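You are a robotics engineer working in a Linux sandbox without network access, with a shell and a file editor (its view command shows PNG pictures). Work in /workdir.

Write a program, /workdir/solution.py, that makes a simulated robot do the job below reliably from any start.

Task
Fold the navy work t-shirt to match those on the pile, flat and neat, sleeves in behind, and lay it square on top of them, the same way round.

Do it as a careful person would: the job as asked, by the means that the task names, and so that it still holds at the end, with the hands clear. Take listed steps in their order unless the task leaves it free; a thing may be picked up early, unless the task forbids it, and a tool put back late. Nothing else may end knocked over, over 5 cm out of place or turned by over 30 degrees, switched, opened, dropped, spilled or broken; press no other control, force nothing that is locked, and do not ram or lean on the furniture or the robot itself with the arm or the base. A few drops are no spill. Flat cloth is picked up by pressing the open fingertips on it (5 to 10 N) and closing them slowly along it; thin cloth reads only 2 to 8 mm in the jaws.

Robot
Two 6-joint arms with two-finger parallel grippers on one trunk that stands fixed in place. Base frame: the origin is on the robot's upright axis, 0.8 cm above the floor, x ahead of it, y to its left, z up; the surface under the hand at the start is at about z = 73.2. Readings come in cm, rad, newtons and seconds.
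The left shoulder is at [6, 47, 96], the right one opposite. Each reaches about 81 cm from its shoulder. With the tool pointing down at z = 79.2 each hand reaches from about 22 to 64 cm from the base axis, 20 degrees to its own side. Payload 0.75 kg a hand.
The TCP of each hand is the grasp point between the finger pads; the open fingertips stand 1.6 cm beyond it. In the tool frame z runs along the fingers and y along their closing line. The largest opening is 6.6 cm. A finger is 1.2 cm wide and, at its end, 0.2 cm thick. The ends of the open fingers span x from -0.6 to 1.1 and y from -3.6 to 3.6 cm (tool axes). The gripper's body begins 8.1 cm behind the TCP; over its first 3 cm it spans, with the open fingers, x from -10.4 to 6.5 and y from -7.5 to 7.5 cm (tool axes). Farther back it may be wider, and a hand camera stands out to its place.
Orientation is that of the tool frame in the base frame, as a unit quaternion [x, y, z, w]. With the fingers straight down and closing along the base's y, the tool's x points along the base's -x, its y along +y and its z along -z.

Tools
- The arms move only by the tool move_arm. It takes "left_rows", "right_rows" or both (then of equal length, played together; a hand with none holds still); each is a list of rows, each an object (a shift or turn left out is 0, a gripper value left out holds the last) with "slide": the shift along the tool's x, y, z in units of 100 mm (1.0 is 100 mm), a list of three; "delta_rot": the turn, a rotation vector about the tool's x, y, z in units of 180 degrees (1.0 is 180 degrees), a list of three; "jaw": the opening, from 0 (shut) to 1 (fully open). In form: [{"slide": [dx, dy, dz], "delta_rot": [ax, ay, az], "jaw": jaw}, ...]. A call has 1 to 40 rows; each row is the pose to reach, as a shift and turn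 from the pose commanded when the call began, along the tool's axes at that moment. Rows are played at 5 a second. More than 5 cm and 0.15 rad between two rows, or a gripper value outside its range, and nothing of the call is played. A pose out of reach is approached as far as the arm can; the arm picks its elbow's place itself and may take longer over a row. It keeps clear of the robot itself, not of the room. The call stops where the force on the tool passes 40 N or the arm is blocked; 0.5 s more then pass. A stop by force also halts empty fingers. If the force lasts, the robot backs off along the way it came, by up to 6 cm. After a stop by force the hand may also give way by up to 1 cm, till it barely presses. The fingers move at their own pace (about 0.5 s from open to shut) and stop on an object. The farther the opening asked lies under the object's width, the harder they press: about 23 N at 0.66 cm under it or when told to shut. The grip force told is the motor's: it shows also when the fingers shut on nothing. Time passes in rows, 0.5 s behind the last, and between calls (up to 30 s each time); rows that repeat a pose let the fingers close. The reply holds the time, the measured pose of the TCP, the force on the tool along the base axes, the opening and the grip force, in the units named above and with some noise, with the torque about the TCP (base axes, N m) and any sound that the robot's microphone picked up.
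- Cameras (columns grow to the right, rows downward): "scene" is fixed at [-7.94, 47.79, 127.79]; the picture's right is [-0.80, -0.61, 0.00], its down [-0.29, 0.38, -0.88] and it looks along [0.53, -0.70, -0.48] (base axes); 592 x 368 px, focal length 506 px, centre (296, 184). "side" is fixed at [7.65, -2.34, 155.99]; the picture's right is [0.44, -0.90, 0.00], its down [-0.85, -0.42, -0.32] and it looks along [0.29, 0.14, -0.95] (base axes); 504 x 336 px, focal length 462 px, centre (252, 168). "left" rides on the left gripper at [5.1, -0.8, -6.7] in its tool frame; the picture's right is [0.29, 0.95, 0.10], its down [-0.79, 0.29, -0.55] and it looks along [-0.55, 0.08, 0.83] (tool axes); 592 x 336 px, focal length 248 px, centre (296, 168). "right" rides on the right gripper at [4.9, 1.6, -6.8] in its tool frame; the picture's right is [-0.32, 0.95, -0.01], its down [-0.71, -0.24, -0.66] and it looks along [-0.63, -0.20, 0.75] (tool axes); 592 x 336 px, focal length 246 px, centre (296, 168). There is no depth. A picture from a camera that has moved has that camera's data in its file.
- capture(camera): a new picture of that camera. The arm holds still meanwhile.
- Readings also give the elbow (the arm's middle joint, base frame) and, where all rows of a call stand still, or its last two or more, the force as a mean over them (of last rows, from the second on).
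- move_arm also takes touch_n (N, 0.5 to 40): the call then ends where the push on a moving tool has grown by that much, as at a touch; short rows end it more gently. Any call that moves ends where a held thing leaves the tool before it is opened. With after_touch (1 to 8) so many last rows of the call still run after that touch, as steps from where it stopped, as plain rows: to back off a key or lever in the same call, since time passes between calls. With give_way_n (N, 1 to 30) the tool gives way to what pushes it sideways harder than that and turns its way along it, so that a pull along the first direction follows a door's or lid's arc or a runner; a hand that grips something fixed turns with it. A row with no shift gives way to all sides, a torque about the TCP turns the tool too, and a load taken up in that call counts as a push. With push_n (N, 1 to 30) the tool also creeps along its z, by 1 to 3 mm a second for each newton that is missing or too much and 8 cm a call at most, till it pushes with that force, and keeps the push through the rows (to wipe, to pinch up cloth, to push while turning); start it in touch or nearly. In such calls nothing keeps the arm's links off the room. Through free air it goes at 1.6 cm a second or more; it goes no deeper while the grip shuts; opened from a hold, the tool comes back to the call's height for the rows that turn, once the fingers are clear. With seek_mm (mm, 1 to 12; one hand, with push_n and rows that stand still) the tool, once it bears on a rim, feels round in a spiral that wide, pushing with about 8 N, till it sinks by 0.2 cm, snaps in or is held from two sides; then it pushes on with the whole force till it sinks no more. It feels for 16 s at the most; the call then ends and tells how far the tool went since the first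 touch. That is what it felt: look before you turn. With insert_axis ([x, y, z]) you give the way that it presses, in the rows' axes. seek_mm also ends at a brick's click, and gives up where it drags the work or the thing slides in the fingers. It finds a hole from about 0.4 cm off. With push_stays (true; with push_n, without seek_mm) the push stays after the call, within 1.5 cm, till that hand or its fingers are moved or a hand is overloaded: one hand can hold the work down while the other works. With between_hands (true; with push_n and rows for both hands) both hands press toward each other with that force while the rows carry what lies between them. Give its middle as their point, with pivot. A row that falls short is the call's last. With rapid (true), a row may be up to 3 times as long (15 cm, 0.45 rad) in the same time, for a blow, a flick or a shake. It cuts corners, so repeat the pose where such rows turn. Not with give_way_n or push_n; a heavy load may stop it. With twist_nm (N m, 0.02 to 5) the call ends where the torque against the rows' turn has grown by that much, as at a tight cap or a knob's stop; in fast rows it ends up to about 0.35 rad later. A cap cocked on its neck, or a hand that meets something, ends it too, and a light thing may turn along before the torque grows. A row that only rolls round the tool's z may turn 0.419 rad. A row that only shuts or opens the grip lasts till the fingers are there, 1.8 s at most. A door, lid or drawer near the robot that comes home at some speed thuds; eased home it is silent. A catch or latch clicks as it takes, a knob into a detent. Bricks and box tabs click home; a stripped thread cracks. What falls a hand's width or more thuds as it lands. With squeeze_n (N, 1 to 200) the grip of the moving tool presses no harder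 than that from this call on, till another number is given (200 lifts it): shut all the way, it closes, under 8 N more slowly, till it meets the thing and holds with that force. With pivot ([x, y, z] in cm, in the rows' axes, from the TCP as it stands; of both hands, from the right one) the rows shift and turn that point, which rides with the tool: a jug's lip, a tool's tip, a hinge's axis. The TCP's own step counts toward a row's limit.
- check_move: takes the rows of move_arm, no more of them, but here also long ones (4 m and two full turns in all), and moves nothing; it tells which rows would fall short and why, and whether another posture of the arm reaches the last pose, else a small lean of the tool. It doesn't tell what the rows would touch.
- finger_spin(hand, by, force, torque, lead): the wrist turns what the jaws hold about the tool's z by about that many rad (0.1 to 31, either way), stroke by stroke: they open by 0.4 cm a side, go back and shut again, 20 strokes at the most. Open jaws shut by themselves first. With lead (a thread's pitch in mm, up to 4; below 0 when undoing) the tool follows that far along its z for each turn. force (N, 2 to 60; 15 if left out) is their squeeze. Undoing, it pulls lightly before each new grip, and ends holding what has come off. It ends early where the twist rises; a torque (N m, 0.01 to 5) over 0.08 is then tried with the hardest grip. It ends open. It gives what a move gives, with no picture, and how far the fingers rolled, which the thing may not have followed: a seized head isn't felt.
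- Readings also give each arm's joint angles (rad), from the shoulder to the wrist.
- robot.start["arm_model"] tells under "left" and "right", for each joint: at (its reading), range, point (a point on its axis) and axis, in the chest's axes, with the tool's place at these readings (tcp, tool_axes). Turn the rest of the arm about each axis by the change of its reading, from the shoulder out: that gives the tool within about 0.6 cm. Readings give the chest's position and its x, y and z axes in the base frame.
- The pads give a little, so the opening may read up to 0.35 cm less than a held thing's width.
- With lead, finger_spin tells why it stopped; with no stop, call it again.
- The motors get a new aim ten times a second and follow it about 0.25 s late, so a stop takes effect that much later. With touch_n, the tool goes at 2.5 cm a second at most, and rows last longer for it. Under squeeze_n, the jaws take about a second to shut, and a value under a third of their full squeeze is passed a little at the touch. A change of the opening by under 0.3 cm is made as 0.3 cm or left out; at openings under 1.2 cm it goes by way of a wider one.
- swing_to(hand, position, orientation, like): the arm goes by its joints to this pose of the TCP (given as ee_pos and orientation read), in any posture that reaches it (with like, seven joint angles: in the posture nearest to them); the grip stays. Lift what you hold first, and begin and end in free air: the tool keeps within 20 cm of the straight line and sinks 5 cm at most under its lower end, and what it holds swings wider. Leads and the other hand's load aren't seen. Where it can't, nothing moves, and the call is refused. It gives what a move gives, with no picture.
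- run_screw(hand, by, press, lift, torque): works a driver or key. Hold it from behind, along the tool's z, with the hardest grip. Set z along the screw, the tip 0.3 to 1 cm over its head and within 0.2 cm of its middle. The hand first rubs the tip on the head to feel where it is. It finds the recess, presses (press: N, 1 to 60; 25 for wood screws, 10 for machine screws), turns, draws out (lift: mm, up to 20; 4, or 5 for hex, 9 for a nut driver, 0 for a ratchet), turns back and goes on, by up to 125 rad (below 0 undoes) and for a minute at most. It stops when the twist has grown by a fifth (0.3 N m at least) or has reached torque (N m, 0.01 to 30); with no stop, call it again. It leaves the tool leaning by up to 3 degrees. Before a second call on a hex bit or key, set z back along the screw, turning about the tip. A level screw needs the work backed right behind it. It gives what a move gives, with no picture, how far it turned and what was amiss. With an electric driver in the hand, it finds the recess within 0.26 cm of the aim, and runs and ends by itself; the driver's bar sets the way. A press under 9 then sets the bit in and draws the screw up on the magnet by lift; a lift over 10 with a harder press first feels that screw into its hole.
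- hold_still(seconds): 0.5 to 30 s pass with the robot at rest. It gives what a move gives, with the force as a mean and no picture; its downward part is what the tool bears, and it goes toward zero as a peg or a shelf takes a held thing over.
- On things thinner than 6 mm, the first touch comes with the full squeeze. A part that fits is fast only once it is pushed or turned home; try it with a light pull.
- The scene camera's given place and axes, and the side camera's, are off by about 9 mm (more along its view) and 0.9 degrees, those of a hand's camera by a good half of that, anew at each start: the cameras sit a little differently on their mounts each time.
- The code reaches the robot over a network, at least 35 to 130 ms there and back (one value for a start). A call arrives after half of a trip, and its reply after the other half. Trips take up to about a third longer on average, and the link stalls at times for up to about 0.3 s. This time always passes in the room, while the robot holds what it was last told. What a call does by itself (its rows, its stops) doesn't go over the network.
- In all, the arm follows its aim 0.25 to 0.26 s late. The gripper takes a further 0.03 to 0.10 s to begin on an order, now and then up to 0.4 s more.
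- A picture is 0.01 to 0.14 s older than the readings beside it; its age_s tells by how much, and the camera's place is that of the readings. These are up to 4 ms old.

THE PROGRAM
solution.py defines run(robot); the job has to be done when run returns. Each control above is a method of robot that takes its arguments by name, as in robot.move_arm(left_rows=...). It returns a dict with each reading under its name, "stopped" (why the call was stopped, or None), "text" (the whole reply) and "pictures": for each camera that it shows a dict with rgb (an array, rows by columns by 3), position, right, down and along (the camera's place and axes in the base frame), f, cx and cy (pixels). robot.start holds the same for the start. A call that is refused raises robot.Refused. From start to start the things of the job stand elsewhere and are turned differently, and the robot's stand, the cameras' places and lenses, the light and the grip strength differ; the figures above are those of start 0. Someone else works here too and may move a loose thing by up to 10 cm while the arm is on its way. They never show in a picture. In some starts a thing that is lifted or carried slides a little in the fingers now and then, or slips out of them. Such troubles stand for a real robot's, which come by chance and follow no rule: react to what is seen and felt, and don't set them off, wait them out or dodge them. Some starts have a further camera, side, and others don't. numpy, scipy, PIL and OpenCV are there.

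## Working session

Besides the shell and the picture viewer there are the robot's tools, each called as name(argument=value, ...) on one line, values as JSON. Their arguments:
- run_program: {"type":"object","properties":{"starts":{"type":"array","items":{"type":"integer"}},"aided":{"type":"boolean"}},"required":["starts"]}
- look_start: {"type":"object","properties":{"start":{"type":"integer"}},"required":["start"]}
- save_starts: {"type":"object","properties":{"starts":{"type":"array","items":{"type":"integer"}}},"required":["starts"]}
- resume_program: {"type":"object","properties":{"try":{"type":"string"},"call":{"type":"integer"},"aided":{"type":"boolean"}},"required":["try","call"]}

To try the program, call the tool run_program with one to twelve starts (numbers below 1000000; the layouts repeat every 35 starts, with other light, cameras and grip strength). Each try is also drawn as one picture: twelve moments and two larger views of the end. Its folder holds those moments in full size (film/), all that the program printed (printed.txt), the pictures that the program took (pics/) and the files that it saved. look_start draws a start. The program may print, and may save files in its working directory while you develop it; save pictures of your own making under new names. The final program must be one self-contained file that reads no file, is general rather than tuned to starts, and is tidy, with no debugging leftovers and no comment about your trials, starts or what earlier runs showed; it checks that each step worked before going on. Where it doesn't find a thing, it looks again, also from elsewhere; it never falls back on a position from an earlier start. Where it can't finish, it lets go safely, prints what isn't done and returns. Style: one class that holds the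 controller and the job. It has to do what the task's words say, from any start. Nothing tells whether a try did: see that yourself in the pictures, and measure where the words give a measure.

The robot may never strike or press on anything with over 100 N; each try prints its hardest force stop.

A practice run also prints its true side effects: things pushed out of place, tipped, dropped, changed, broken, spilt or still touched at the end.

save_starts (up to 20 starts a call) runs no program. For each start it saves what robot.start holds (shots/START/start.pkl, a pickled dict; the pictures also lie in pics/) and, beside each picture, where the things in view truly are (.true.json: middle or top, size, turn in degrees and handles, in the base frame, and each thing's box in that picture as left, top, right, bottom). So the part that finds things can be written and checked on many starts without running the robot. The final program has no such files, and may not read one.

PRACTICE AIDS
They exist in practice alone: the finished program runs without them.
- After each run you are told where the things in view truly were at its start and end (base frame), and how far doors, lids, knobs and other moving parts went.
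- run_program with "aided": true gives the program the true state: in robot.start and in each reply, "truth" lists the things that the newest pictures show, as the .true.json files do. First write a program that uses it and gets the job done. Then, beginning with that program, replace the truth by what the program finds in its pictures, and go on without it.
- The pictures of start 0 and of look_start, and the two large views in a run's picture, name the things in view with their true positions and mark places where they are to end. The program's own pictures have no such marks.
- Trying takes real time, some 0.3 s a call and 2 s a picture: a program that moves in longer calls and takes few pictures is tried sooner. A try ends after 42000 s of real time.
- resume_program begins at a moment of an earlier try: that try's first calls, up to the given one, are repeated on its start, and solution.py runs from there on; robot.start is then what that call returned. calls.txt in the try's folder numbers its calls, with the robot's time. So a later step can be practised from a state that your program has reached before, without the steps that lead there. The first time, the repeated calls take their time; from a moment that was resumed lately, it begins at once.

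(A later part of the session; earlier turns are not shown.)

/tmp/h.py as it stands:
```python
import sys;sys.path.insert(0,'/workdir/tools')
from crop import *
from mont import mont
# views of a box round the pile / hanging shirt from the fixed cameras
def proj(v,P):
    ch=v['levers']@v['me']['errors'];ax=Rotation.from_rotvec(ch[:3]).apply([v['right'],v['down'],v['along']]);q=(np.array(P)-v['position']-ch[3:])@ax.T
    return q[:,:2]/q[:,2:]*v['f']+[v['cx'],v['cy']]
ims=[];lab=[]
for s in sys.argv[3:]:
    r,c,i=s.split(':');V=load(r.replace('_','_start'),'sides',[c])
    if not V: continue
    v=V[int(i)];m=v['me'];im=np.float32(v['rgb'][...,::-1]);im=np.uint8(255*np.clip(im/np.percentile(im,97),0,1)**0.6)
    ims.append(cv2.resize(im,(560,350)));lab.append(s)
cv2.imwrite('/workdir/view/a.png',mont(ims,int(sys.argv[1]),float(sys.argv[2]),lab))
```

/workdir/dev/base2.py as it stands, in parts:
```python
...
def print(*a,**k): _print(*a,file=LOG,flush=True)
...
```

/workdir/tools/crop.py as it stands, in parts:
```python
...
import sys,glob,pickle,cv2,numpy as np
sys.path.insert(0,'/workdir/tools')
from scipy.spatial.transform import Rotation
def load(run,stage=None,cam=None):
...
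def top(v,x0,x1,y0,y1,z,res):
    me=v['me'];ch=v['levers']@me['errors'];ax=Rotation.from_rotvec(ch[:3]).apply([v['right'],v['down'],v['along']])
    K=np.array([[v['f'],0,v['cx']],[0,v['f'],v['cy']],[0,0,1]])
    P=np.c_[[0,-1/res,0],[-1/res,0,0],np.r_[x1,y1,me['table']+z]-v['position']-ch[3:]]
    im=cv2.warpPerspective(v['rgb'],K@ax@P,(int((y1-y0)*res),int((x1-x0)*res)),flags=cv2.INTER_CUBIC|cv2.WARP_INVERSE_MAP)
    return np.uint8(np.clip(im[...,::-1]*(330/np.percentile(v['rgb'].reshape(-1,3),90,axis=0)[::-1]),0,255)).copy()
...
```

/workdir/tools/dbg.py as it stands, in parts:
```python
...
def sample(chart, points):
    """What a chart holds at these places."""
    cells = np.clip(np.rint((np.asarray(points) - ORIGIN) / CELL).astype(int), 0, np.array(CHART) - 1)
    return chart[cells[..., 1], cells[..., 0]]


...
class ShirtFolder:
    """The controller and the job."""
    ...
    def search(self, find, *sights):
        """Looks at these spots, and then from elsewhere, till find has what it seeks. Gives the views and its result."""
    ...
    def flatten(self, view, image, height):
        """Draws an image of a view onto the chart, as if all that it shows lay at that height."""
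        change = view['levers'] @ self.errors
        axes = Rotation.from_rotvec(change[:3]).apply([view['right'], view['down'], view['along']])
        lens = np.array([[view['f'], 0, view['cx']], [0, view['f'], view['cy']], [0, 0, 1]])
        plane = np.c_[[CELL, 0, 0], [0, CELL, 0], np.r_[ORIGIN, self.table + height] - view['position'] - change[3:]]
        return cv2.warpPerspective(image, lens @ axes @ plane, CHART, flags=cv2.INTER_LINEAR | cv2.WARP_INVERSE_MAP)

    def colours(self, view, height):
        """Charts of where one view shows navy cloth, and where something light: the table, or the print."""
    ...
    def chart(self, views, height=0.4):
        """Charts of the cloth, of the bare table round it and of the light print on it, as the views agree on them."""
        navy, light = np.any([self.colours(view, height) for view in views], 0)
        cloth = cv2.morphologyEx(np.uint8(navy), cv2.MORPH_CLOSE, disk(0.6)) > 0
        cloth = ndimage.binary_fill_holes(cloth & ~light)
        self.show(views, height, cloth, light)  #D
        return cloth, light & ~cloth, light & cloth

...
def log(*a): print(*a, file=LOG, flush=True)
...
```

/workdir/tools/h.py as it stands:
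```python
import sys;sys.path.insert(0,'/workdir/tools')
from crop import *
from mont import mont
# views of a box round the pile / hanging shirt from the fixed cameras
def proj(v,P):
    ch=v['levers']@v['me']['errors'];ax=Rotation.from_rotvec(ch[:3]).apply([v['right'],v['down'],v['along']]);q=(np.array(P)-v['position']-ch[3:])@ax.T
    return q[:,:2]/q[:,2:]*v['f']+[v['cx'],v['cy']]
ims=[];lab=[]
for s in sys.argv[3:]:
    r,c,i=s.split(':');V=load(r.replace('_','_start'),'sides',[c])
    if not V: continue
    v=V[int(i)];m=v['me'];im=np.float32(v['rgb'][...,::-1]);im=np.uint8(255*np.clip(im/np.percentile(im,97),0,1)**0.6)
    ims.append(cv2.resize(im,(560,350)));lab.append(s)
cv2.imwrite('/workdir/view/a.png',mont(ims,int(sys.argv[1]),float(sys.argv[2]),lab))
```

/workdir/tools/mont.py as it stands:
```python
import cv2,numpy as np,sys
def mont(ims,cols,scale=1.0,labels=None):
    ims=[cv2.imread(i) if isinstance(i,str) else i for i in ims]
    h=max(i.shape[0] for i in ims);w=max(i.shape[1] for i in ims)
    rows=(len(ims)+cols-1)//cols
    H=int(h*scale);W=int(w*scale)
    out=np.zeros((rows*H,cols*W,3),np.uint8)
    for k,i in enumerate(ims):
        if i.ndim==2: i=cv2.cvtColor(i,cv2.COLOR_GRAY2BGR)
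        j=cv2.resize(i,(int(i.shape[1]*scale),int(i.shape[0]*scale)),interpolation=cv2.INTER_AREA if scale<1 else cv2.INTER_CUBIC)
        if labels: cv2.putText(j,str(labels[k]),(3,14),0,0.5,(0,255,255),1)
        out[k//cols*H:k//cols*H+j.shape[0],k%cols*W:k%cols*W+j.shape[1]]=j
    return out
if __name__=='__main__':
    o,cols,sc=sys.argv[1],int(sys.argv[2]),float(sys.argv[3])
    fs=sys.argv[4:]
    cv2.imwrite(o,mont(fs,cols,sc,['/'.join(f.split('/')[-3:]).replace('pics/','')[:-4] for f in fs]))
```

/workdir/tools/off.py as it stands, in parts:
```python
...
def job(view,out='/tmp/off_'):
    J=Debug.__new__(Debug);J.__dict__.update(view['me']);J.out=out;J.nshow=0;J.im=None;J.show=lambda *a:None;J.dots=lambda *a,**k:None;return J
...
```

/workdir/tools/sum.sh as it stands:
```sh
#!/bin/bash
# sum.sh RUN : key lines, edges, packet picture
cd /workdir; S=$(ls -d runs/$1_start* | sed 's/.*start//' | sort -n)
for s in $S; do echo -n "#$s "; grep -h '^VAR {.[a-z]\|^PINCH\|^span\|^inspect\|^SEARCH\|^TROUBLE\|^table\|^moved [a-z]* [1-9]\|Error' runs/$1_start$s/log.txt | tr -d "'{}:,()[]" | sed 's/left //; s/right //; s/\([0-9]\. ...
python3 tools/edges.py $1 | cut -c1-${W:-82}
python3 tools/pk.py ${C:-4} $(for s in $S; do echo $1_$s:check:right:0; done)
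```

```bash
cd /workdir; cp -r src old/src_039; tools/sum.sh 039 | sed 's/order right left/RL/'
```

```text
#84 VAR across 1 open 0.75 win 3.6 hopen 0.5;edge 17.9 ;spr 0 0.22/23 0.2/23;hal 0 0.31/9 0.25/24;len 24.75 axis 12.84;sid 0 0.48/5;sid 0 0.7/3;bey 1.4;
#94 VAR across 1 open 0.6 win 2.7 hopen 0.7;edge 22.8;spr 0 0.22/20 0.2/20;moved 876 depth 4.7;moved 869 depth 4.5;moved 915 depth 5.0;moved 834 depth 4.5;TROUBLE the shirt keeps being moved;
#159 VAR across 1 open 0.6 win 2.9 order hopen 0.5;edge 19.84;spr 0 0.19/33 0.19/32;hal 0 0.29/32 0.34/33;len 27.24 axis 17.41;sid 0 0.63/9;sid 0 0.29/32;bey 1.5;
#203 VAR across 1 open 0.75 win 3.6 hopen 0.7;edge 17.46;spr 0 0.2/32 0.17/33;hal 0 0.31/13 0.44/6;len 23.84 axis 23.64;sid 0 0.31/33;sid 0 0.65/14;bey 1.2;TROUBLE it does not lie square on the pile;
#215 VAR across 1 open 0.6 win 2.7 hopen 0.7;edge 16.5;spr 0 0.21/32 0.21/33;hal 0 0.4/33 0.38/33;len 27.03 axis 22.62;sid 0 0.19/32;sid 1 0.4/32;sid 0 0.53/3;bey 5.8;TROUBLE it does not lie square on the pile;
#220 VAR across 1 open 0.6 win 2.9 order hopen 0.5;edge 17.17;spr 0 0.21/23 0.2/24;hal 0 0.19/24 0.21/24;hal 1 0.36/5;len 27.12 axis 17.60;sid 0 0.56/16;sid 0 0.33/24;bey 1.9;
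#230 VAR win 1.4 hopen 0.7;edge 24.74;spr 0 0.23/29 0.17/29;hal 0 0.33/25 0.33/11;len 28.61 axis 20.44;sid 0 0.53/29 0.56/21;bey 2.0;
#241 VAR win 1.4 hopen 0.5;edge 18.61;spr 0 0.2/33 0.16/33;hal 0 0.22/33 0.38/3;len 25.75 axis 12.49;sid 0 0.44/32 0.73/24;sid 1 0.58/23;bey 1.3;
#256 VAR win 1.4 hopen 0.7;edge 29.55;spr 0 0.2/21 0.23/21;hal 0 0.39/22 0.35/22;len 28.85 axis 14.44;sid 0 0.62/15 0.66/17;bey 1.4;
#276 VAR across 1 open 0.6 win 2.9 order hopen 0.7;edge 16.73;spr 0 0.29/33 0.18/33;hal 0 0.4/9 0.4/5;len 25.15 axis 18.91;sid 0 0.61/11;sid 0 0.36/33;bey 1.9;
#292 VAR across 1 open 0.6 win 2.7 hopen 0.5;edge 18.22;spr 0 0.19/32 0.15/32;hal 0 0.42/4 0.46/6;len 23.63 axis 24.22;sid 0 0.38/33;sid 0 0.53/32;bey 1.8;
#352 VAR win 1.4 hopen 0.5;edge 22.  ;spr 0 0.23/23 0.2/22;hal 0 0.23/22 0.4/5;len 28.79 axis 13.26;sid 0 0.63/14 0.66/11;bey 1.9;
      left(col mid fold)  right(col mid fold) bottom(l r) tips(l r) print x y a | 
  84  13.6  14.0  12.6 -14.4 -14.6 -15.4 -17.4 -17.2  18.1  17.2   0.4   1.3   2.4
 159  13.9  14.6  13.7 -14.0   nan   nan -20.1 -17.3  18.6  19.2   1.3   0.9   8.6
 203  14.3  14.8   nan -14.2 -14.3   nan -16.9 -17.2  17.9  17.2   1.9 -22.0 -10.9
 215  12.5  14.1   nan -14.6 -14.5   nan -23.9 -20.0  18.4  17.4   0.8  -1.6  -9.5
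 220  12.7  12.4  12.2 -14.7 -14.5 -14.9 -17.1 -17.7  19.3  17.9   2.3  -0.1  -5.6
 230  15.7  16.1  15.8 -14.4 -14.7   nan -18.2 -17.8  18.5  18.7   0.9   1.7   0.3
 241  12.7  12.9  12.1 -14.8 -15.5 -15.2 -18.3 -16.9  16.3  16.7  -1.3  -2.0   1.0
 256  13.9  14.6  15.1 -14.4 -14.6   nan -19.3   nan  18.3  17.2  -0.1   0.4  -3.6
 276  13.8  14.7  14.3 -14.6 -14.5 -14.0 -18.5 -16.9  16.7  17.5  -1.0   2.5   3.6
 292  13.7  14.0  13.8 -15.3 -15.3 -14.6 -16.2 -17.2  18.1  17.3   1.1   1.2  -3.1
 352  13.6  14.3  13.5 -14.5 -14.9   nan -19.5 -17.6  18.9  19.1   1.1  -0.1  -0.3
mean  13.7  14.3  13.7 -14.5 -14.6 -14.9 -18.3 -17.3  18.3  17.4   0.9   0.4  -0.3
 std   0.8   0.9   1.2   0.3   0.4   0.5   2.0   0.9   0.8   0.8   1.1   6.6   5.5
```

View /workdir/view/a.png

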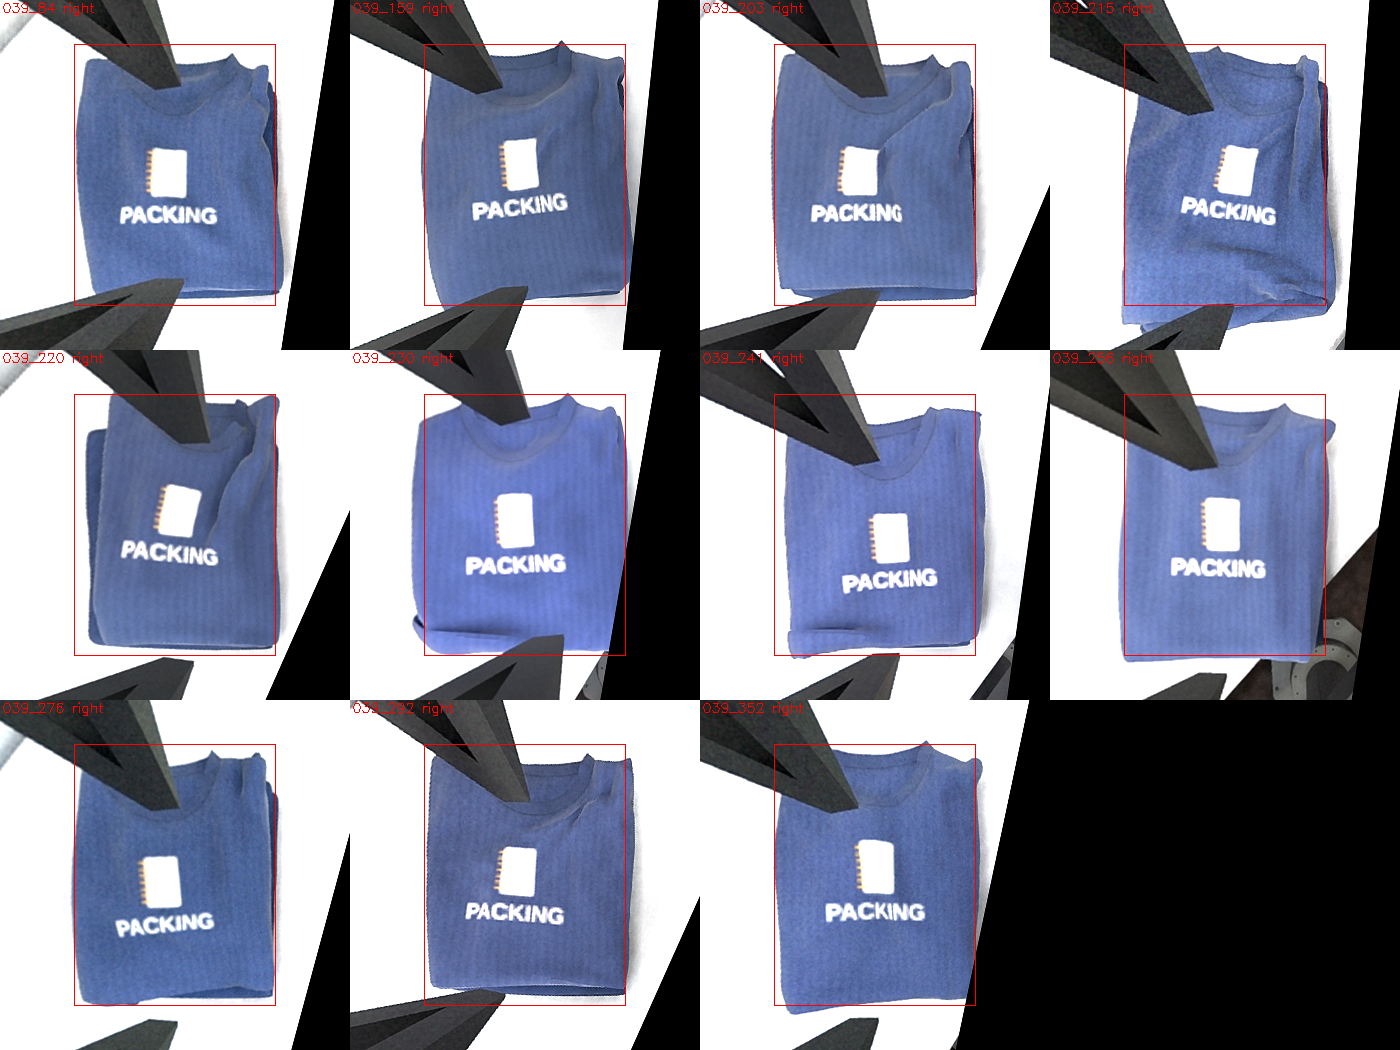

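```bash
cd /workdir && python3 tools/h.py 3 0.85 039_215:scene:0 039_159:scene:0 039_203:scene:0 039_256:scene:0 039_220:scene:0 039_84:scene:0 039_292:scene:0 039_230:scene:0 039_241:scene:0; for s in 203 220 84; do grep -A24 '^span' runs/039_start$s/log.txt | grep -B1 -A3 PINCH | tail -5 | cut -c7-200; done
```

```text
 t=191.8 #131] | r [37.5 10.4 0.9] e=[-0.2 -0.9 -2.8] ln=28 F=[ 4 9 -2] w=0.65/15
sides 0 {'right': (0.65, 14.9)}
train left [ 30.65 -20.17 133.66] 0.4996044471892418
 t=200.4 #134] | l [ 31.4 -20.7 56.5] e=[ 0.7 -0.6 -2.2] ln=108 F=[-4 7 -3] w=0.31/33 | r [ 48.7 -39.5 57.5] e=[ 0.7 0.5 -1.3] ln=46 F=[2 2 2] w=0.61/14
centre=[40.9,-31.5,115.0] corners=[[54.2,-42.7,114.8],[30.8,-18.8,130.8],[25.1,-25.1,127.8],[54.1,-45.4,114.2]] top_z=134.7 own_corners=[[48.9,-43.2,96.3],[49.4,-43.2,126.3],[39.9,-36.5,114.5],[
 t=153.4 #123] | l [63.5 17.8 1.3] e=[-0.7 0.1 -2.3] ln=28 F=[ 9 -4 -1] w=0.33/24
sides 0 {'left': (0.33, 24.3)}
 t=161.6 #126] | l [ 30.2 -18.2 56.3] e=[ 0.8 -0.3 -2.3] ln=92 F=[-3 7 -4] w=0.31/24 | r [ 48.7 -37.4 57.4] e=[ 0.5 0.9 -1.3] ln=44 F=[3 4 5] w=0.54/17
centre=[41.7,-30.3,114.3] corners=[[53.0,-43.0,130.4],[36.1,-16.7,96.0],[26.4,-21.1,123.4],[52.4,-46.7,115.3]] top_z=134.6 own_corners=[[48.3,-41.3,96.6],[48.3,-39.8,121.7],[41.8,-37.0,111.8],[5
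 t=168.8 #129] | l [ 33.1 -15. 7.6] e=[ 0.2 0.8 -1.5] ln=26 F=[-3 8 1] w=0.31/24 | r [ 50. -34.8 7.5] e=[-0.5 0.1 -1.6] ln=0 F=[ 5 1 -1] w=0.53/16
 t=173.4 #125] | r [36. 11. 1.1] e=[ 0.1 -0.9 -2.8] ln=37 F=[ 4 8 -4] w=0.7/4
sides 0 {'right': (0.7, 3.6)}
 t=182.0 #128] | l [ 30.6 -21.3 56.1] e=[ 0.7 -0.7 -2.3] ln=104 F=[ 0 8 -4] w=0.45/6 | r [ 47.3 -41.9 57.5] e=[ 0.7 0.4 -1. ] ln=40 F=[2 2 1] w=0.67/3
centre=[39.0,-31.7,113.2] corners=[[50.4,-47.5,112.0],[33.7,-17.7,94.9],[25.3,-22.5,123.2],[50.4,-47.5,112.0]] top_z=132.8 own_corners=[[44.9,-43.0,93.3],[47.2,-43.9,124.2],[38.6,-38.5,112.6],[4
 t=189.4 #131] | l [ 33.8 -18.2 7.5] e=[ 0.3 0.7 -1.5] ln=36 F=[-2 4 2] w=0.45/6 | r [ 48.7 -39.1 7.7] e=[-0.6 0.1 -1.3] ln=0 F=[ 5 1 -1] w=0.64/3
```

View /workdir/view/a.png

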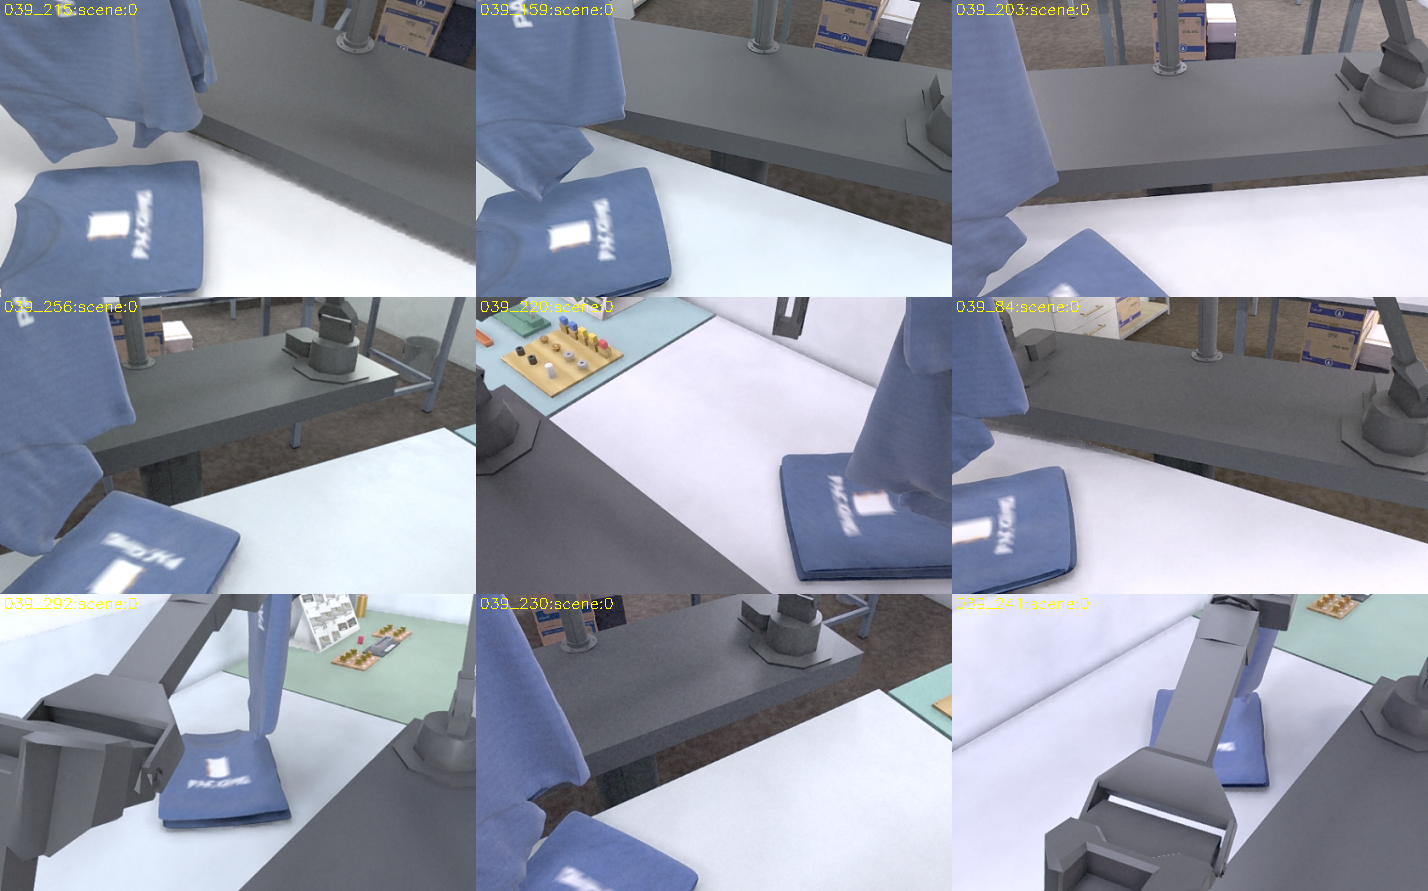

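```bash
cd /workdir && cat > tools/z.py <<'E'
# z.py cols size radius RUN_S:stage:cam:i ... : crop of a fixed camera round the pile
import sys;sys.path.insert(0,'/workdir/tools')
from crop import *
from mont import mont
def proj(v,P):
    ch=v['levers']@v['me']['errors'];ax=Rotation.from_rotvec(ch[:3]).apply([v['right'],v['down'],v['along']]);q=(np.array(P)-v['position']-ch[3:])@ax.T
    return q[:2]/q[2]*v['f']+[v['cx'],v['cy']],v['f']/q[2]
ims=[];lab=[];N=int(sys.argv[2]);R=float(sys.argv[3])
for s in sys.argv[4:]:
    r,st,c,i=s.split(':');V=load(r.replace('_','_start'),st,[c])
    if len(V)<=max(int(i),-int(i)-1): continue
    v=V[int(i)];m=v['me'];im=np.float32(v['rgb'][...,::-1]);im=np.uint8(255*np.clip(1.5*im/np.percentile(im,97),0,1)**0.8)
    p,k=proj(v,[*m['pile'][0],m['table']+6]);z=N/(2*R*k)
    ims.append(cv2.warpAffine(im,np.array([[z,0,N/2-z*p[0]],[0,z,N*.4-z*p[1]]]),(N,int(N*.8)),flags=cv2.INTER_CUBIC));lab.append(r+' '+c)
cv2.imwrite('/workdir/view/a.png',mont(ims,int(sys.argv[1]),1,lab))
E
python3 tools/z.py 4 370 25 $(for s in 84 159 203 215 220 276 292 256 352 241; do echo 039_$s:sides:scene:-1 039_$s:sides:side:-1; done)
```

```text
(no output)
```

View /workdir/view/a.png

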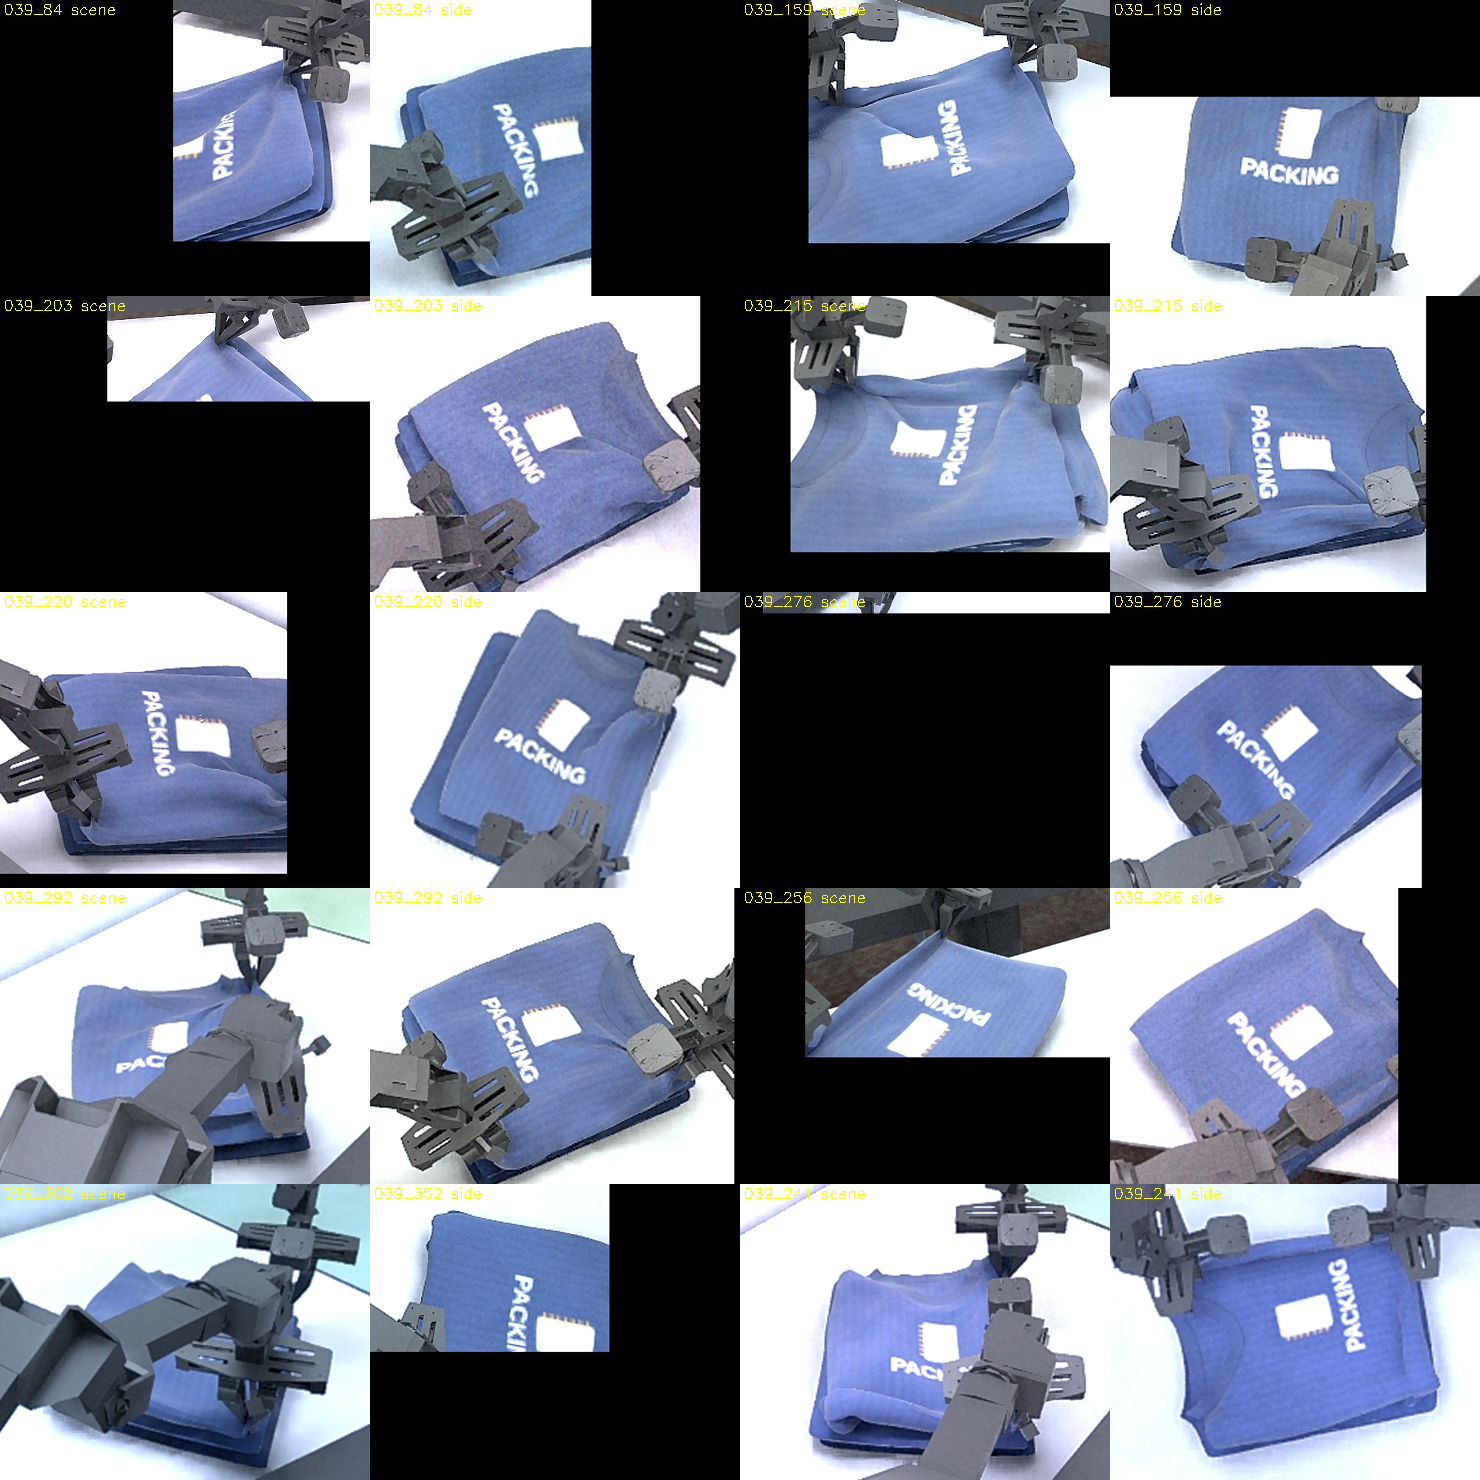

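```bash
cd /workdir && cat tools/off.py | head -30; python3 - <<'E'
import sys;sys.path.insert(0,'/workdir/tools')
from crop import *
import dbg
from dbg import *
V=load('039_start94','half',['left','right'])
print([(v['cam'],v['n']) for v in V[:7]])
j=ShirtFolder.__new__(ShirtFolder);vars(j).update(V[4]['me']);j.show=lambda*a:0
cloth,bare,_=j.chart(V[:4]);navy,light=j.colours(V[4],.4)
f=lambda im:im.transpose(1,0,2)[::-1,::-1][30:400,150:550]
a=np.uint8(np.dstack([cloth,bare,0*bare])*255);b=np.uint8(np.dstack([navy,light,0*bare])*255);c=j.flatten(V[4],V[4]['rgb'],.4)[...,::-1]
cv2.imwrite('view/a.png',np.vstack([np.hstack([f(a),f(b),f(c)]),np.hstack([cv2.resize(V[k]['rgb'][...,::-1],(600,340)) for k in (2,4)])]))
E
```

```text
import sys,glob,pickle,numpy as np,cv2
sys.path.insert(0,'/workdir/tools')
import dbg;from dbg import *
from crop import load
def job(view,out='/tmp/off_'):
    J=Debug.__new__(Debug);J.__dict__.update(view['me']);J.out=out;J.nshow=0;J.im=None;J.show=lambda *a:None;J.dots=lambda *a,**k:None;return J
def draw(J): del J.show,J.dots
[('left', 61), ('right', 62), ('left', 64), ('right', 65), ('left', 68), ('right', 69), ('left', 71)]
```

View /workdir/view/a.png

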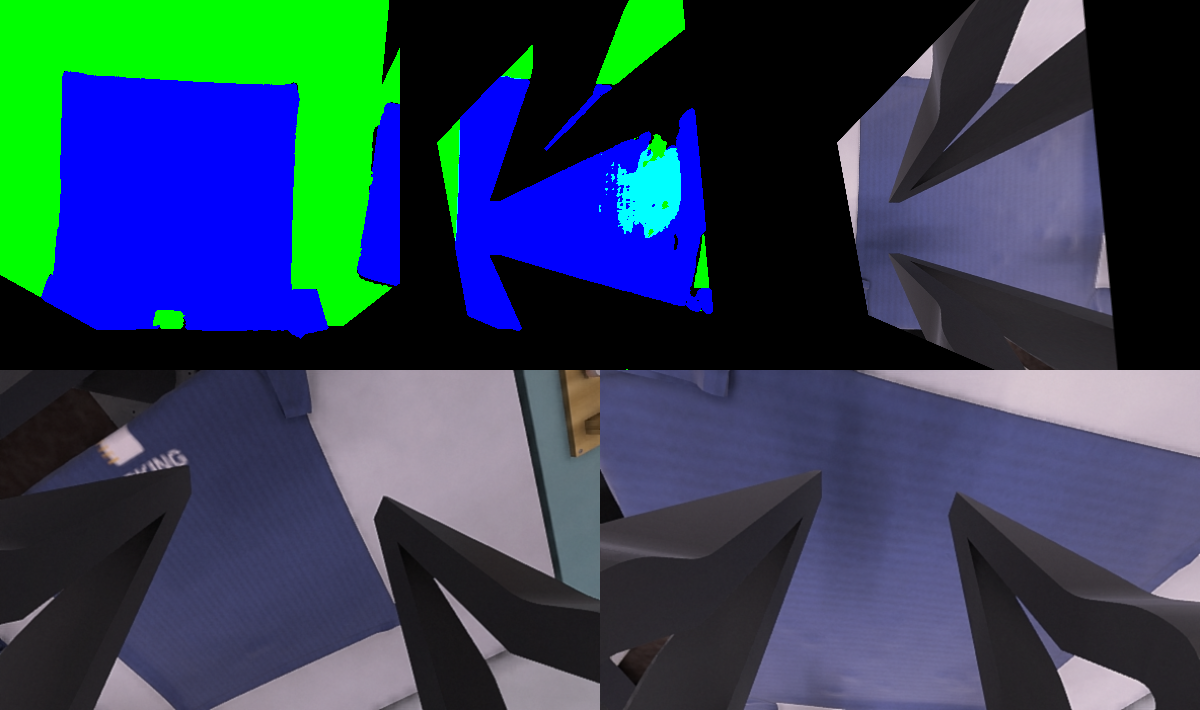

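```bash
cd /workdir && python3 - <<'E'
import sys;sys.path.insert(0,'/workdir/tools')
from off import *
V=load('039_start94','half',['left','right'])
j=job(V[5])
navy,light=j.colours(V[5],.4)
f=lambda im:im.transpose(1,0,2)[::-1,::-1][60:400,200:550]
b=np.uint8(np.dstack([navy,light,0*navy])*255);c=j.flatten(V[5],V[5]['rgb'],.4)[...,::-1]
rgb=j.flatten(V[5],np.float32(V[5]['rgb']),.4);some=rgb[::6,::6].reshape(-1,3);some=some[some.min(1)>0];print(np.median(some[some.min(1) >= np.percentile(some.min(1), 92)], 0),sample(rgb,np.array([40,-16])))
cv2.imwrite('view/a.png',np.hstack([f(b),f(c),cv2.resize(V[5]['rgb'][...,::-1],(600,340))]))
E
```

```text
[ 98.98 101.79 151.47] [ 57.06  63.34 111.34]
```

View /workdir/view/a.png

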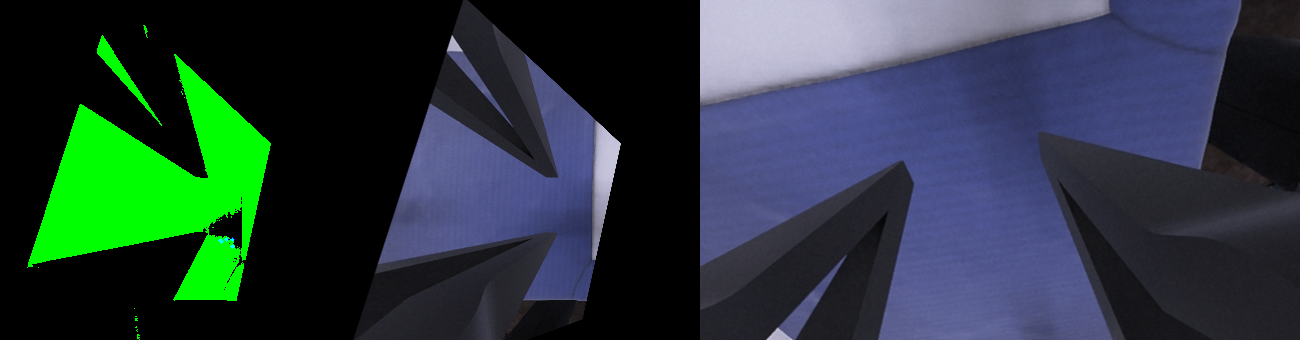

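```bash
cd /workdir && python3 - <<'E'
import sys;sys.path.insert(0,'/workdir/tools')
from off import *
n=0;out=[]
for d in sorted(glob.glob('runs/03[89]_start*')+glob.glob('runs/029_start*')):
    for st in ('survey','spread','half','sides','fetch','check','return'):
        for v in load(d[5:],st,['left','right']):
            j=job(v);rgb=j.flatten(v,cv2.GaussianBlur(np.float32(v['rgb']),(0,0),.7),.4);s=rgb[::6,::6].reshape(-1,3);s=s[s.min(1)>0]
            if len(s)<50: continue
            m=s.min(1);a,b=np.percentile(m,[92,99.3]);w0=np.median(s[m>=a],0);w1=np.median(s[m>=max(a,.75*b)],0);n+=1
            if w1[1]/w0[1]>1.08: out.append(f"{d[5:].replace('start','')}:{st}:{v['n']} {w0.astype(int)}{w1.astype(int)}")
print(n,len(out));print('; '.join(out[:40]))
E
```

```text
1372 23
029_125:half:73 [125 127 137][143 147 157]; 029_138:half:75 [161 169 203][218 226 254]; 029_138:half:76 [203 218 240][220 238 253]; 029_162:half:73 [128 141 158][170 187 206]; 038_292:half:79 [142 146 156][153 159 168]; 038_94:half:74 [111 116 172][211 209 236]; 038_94:half:84 [ 94  97 146][179 178 201]; 038_94:half:94 [102 107 159][194 192 218]; 038_94:half:104 [ 99 103 155][190 189 213]; 038_94:half:107 [ 89  93 141][173 172 194]; 039_159:half:68 [203 225 227][218 250 253]; 039_159:sides:121 [136 149 160][166 182 194]; 039_215:sides:128 [56 63 80][136 144 153]; 039_215:sides:129 [139 144 164][155 156 176]; 039_220:sides:125 [201 206 220][226 233 242]; 039_241:sides:129 [118 127 143][147 151 171]; 039_276:sides:138 [ 87 108 133][127 150 180]; 039_292:half:69 [127 127 142][139 138 154]; 039_94:half:69 [ 98 101 150][188 187 211]; 039_94:half:79 [101 105 157][195 193 220]; 039_94:half:89 [104 105 156][192 191 217]; 039_94:half:99 [103 106 158][196 194 221]; 039_94:half:102 [100 103 154][190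 189 214]
```

```bash
cd /workdir && cat > tools/half.py <<'E'
import sys,re,glob,json,numpy as np
def own(l): return np.array(json.loads(re.search(r'own_corners=(\S+)',l)[1])),np.array(json.loads(re.search(r'(?:top_edge\w*|top_middle|own_top\w*|neck)=(\[\S+)',l)[1]))
for r in sys.argv[1:]:
  for f in sorted(glob.glob(f'/workdir/runs/{r}_start*/log.txt')):
    t=open(f).read()
    if '=== sides' not in t: continue
    h=t.split('=== half')[-1].split('=== sides')[0].split('\n');s=t.split('=== sides')[1].split('\n')
    try:
        c,_=own([l for l in h if l.startswith('truth')][0]);c2,top=own([l for l in s if l.startswith('truth')][0])
    except Exception as e: print(f,e);continue
    k=[i for i,l in enumerate(h) if l.startswith('PINCH')][0]
    tips=[np.array(x.split(),float) for x in re.findall(r'\| [lr] \[([^\]]*)\]',h[k-2])]
    d=[np.sqrt(np.linalg.norm(c[1-i,:2]-tips[i][:2])**2-2.2**2) for i in (0,1)]
    u=np.array([np.cos(np.radians(14)),np.sin(np.radians(14))]);w=re.search(r'fold end \[([^\]]*)\] \[([^\]]*)\]','\n'.join(s));e=np.array(w[1].split(),float)
    print(f[14:-8],'pinch-hem l %.1f r %.1f'%tuple(d),'| after: hem l %.1f r %.1f top %.1f foldcorner %.1f'%(c2[1,:2]@u,c2[0,:2]@u,top[:2]@u,e@u),'z %.1f'%(top[2]-c2[1,2]),re.sub('[^0-9. ]','',h[k][12:]),(re.findall(r'span (\d+\.\d)',t)or[''])[0])
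E
grep -m1 '^truth c' runs/039_start84/log.txt | cut -c1-600; python3 tools/half.py 039 029
```

```text
truth centre=[43.5,10.1,74.9] corners=[[58.3,31.4,73.3],[35.4,29.7,73.6],[31.4,-7.6,74.0],[49.8,-5.8,74.4]] top_z=79.9 own_corners=[[25.8,1.6,73.3],[35.4,29.7,73.6],[58.9,28.9,73.6],[38.5,-8.3,75.6]] lies_open=0.32 neck=[57.1,8.4,74.0] pile [50.0, -34.2, 76.1] 4.0 low 50.5 -34.2 74.1 1.0
039_start159 pinch-hem l 31.4 r 29.8 | after: hem l 39.4 r 41.8 top 30.5 foldcorner 64.9 z 0.0   0.29 32.7  0.34 33.0 26.5
039_start203 pinch-hem l 32.0 r 30.5 | after: hem l 36.3 r 37.0 top 31.7 foldcorner 64.0 z -0.9   0.31 13.1  0.44 6.3 23.1
039_start215 pinch-hem l 31.4 r 31.3 | after: hem l 43.5 r 43.1 top 31.5 foldcorner 64.7 z -0.2   0.4 33.3  0.38 33.2 26.4
039_start220 pinch-hem l 30.5 r 30.4 | after: hem l 39.6 r 37.5 top 30.0 foldcorner 64.7 z 0.1   0.19 24.2  0.21 24.3 26.3
039_start230 pinch-hem l 30.8 r 29.2 | after: hem l 38.9 r 38.3 top 30.0 foldcorner 64.8 z 0.1   0.33 25.0  0.33 11.7 28.4
039_start241 pinch-hem l 32.5 r 30.4 | after: hem l 34.1 r 36.0 top 31.9 foldcorner 64.3 z -1.1   0.22 33.4  0.38 3.5 25.4
039_start256 pinch-hem l 31.4 r 31.2 | after: hem l 39.3 r 39.7 top 30.8 foldcorner 65.4 z 0.0   0.39 22.0  0.35 22.3 28.2
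039_start276 pinch-hem l 29.6 r 29.4 | after: hem l 36.0 r 35.4 top 32.5 foldcorner 64.8 z 0.2   0.4 9.1  0.4 5.1 24.6
039_start292 pinch-hem l 29.3 r 29.9 | after: hem l 31.9 r 36.2 top 31.3 foldcorner 63.4 z 0.0   0.42 4.8  0.46 6.6 23.6
039_start352 pinch-hem l 30.2 r 29.1 | after: hem l 36.9 r 37.3 top 29.3 foldcorner 65.0 z 0.0   0.23 22.9  0.4 5.4 28.3
039_start84 pinch-hem l 31.8 r 29.3 | after: hem l 36.5 r 35.3 top 31.2 foldcorner 63.3 z 0.0   0.31 9.3  0.25 24.1 24.1
029_start118 pinch-hem l 31.8 r 32.2 | after: hem l 34.0 r 38.9 top 30.6 foldcorner 64.8 z 0.0   0.36 21.3  0.41 20.7 25.4
029_start120 pinch-hem l 32.7 r 31.7 | after: hem l 33.8 r 36.5 top 32.7 foldcorner 65.3 z 0.3   0.31 30.6  0.41 3.9 23.8
029_start122 pinch-hem l 32.5 r 32.2 | after: hem l 39.6 r 40.0 top 30.8 foldcorner 65.2 z 0.1   0.32 25.1  0.35 24.4 27.0
029_start123 pinch-hem l 32.3 r 30.5 | after: hem l 36.0 r 36.5 top 32.5 foldcorner 65.0 z 0.2   0.56 3.5  0.39 32.5 22.8
029_start125 pinch-hem l 31.7 r 31.5 | after: hem l 35.1 r 41.1 top 30.9 foldcorner 65.4 z 0.0   0.37 28.2  0.37 28.1 26.1
029_start134 pinch-hem l 32.5 r 32.3 | after: hem l 35.3 r 39.4 top 31.6 foldcorner 65.1 z 0.1   0.48 3.9  0.39 8.1 25.8
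029_start138 pinch-hem l 30.3 r 29.4 | after: hem l 37.6 r 34.9 top 32.9 foldcorner 65.0 z 0.2   0.45 4.0  0.38 26.2 24.7
029_start141 pinch-hem l 31.9 r 31.7 | after: hem l 34.4 r 35.2 top 30.2 foldcorner 65.7 z 0.0   0.41 23.8  0.35 23.6 26.2
029_start147 pinch-hem l 31.0 r 31.7 | after: hem l 35.3 r 36.0 top 32.5 foldcorner 64.6 z 0.2   0.41 11.7  0.38 8.7 23.8
029_start162 pinch-hem l 31.5 r 31.6 | after: hem l 34.6 r 36.3 top 31.1 foldcorner 64.3 z 0.1   0.34 33.0  0.36 29.4 25.4
```

```bash
cd /workdir && for r in 039 038; do for d in runs/${r}_start*; do grep -q '^span' $d/log.txt && echo "${d#runs/} $(grep -A40 '^span' $d/log.txt | sed '/=== check/,$d' | grep -o '| r .*' | grep -o 'w=0\.[0-9]*/[0-9]*' | tr -d 'w=' | tr '\n' ' ')"; done; done; python3 tools/crop.py 22 76 -40 42 0.6 4.3 4 $(for s in 215 159 220 256 230 203 292 241; do echo 039_$s:sides:side:0; done)
```

```text
039_start159 0.65/9 0.63/9 0.46/33 0.44/33 0.44/34 
039_start203 0.65/15 0.65/15 0.61/14 0.61/13 0.61/13 
039_start215 0.55/4 0.53/4 0.53/3 0.53/3 0.53/4 
039_start220 0.58/17 0.56/17 0.54/17 0.53/16 0.53/16 
039_start230 0.56/21 0.56/21 0.49/20 0.49/20 0.49/20 
039_start241 0.74/25 0.73/24 0.7/23 0.67/22 0.67/22 
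039_start256 0.66/18 0.66/18 0.62/17 0.59/16 0.59/16 
039_start276 0.63/12 0.61/11 0.61/12 0.49/33 0.49/33 
039_start292 0.61/18 0.53/33 0.53/33 0.49/33 0.49/34 
039_start352 0.69/12 0.66/11 0.63/10 0.63/10 0.63/11 
039_start84 0.7/4 0.7/4 0.67/3 0.64/3 0.67/3 
038_start159 0.63/22 0.61/22 0.59/22 0.57/21 0.57/20 
038_start203 0.61/22 0.58/22 0.58/21 0.54/21 0.54/21 
038_start215 0.55/33 0.5/32 0.48/34 0.46/33 0.46/33 
038_start220 0.52/24 0.52/24 0.51/24 0.49/24 0.49/24 
038_start256 0.62/15 0.62/13 0.59/14 0.59/13 0.59/14 
038_start276 0.48/21 0.46/20 0.46/20 0.42/33 0.42/33 
038_start292 0.61/17 0.53/33 0.53/33 0.49/33 0.49/33 
038_start352 0.49/23 0.49/23 0.49/23 0.49/23 0.49/23 
038_start84 0.7/10 0.67/10 0.64/9 0.64/9 0.64/9 
```

View /workdir/view/a.png

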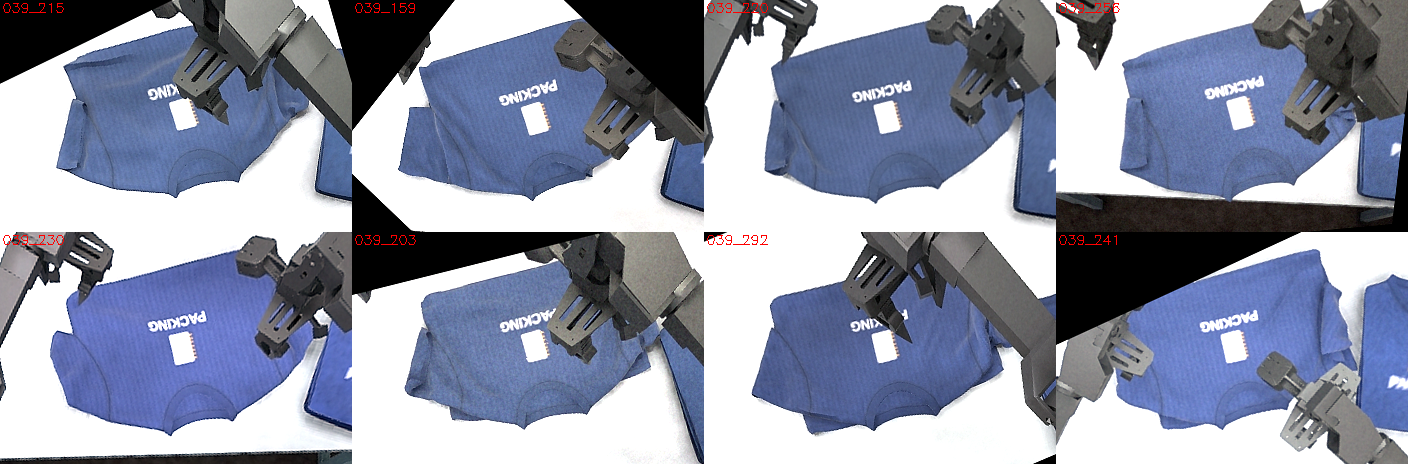

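```bash
cd /workdir && python3 tools/crop.py 12 78 -32 46 0.6 4.3 4 $(for s in 215 159 220 84 276 203 292 241; do echo 039_$s:half:side:0; done) 038_215:half:side:0 038_292:half:side:0 039_352:half:side:0 039_230:half:side:0
```

```text
(no output)
```

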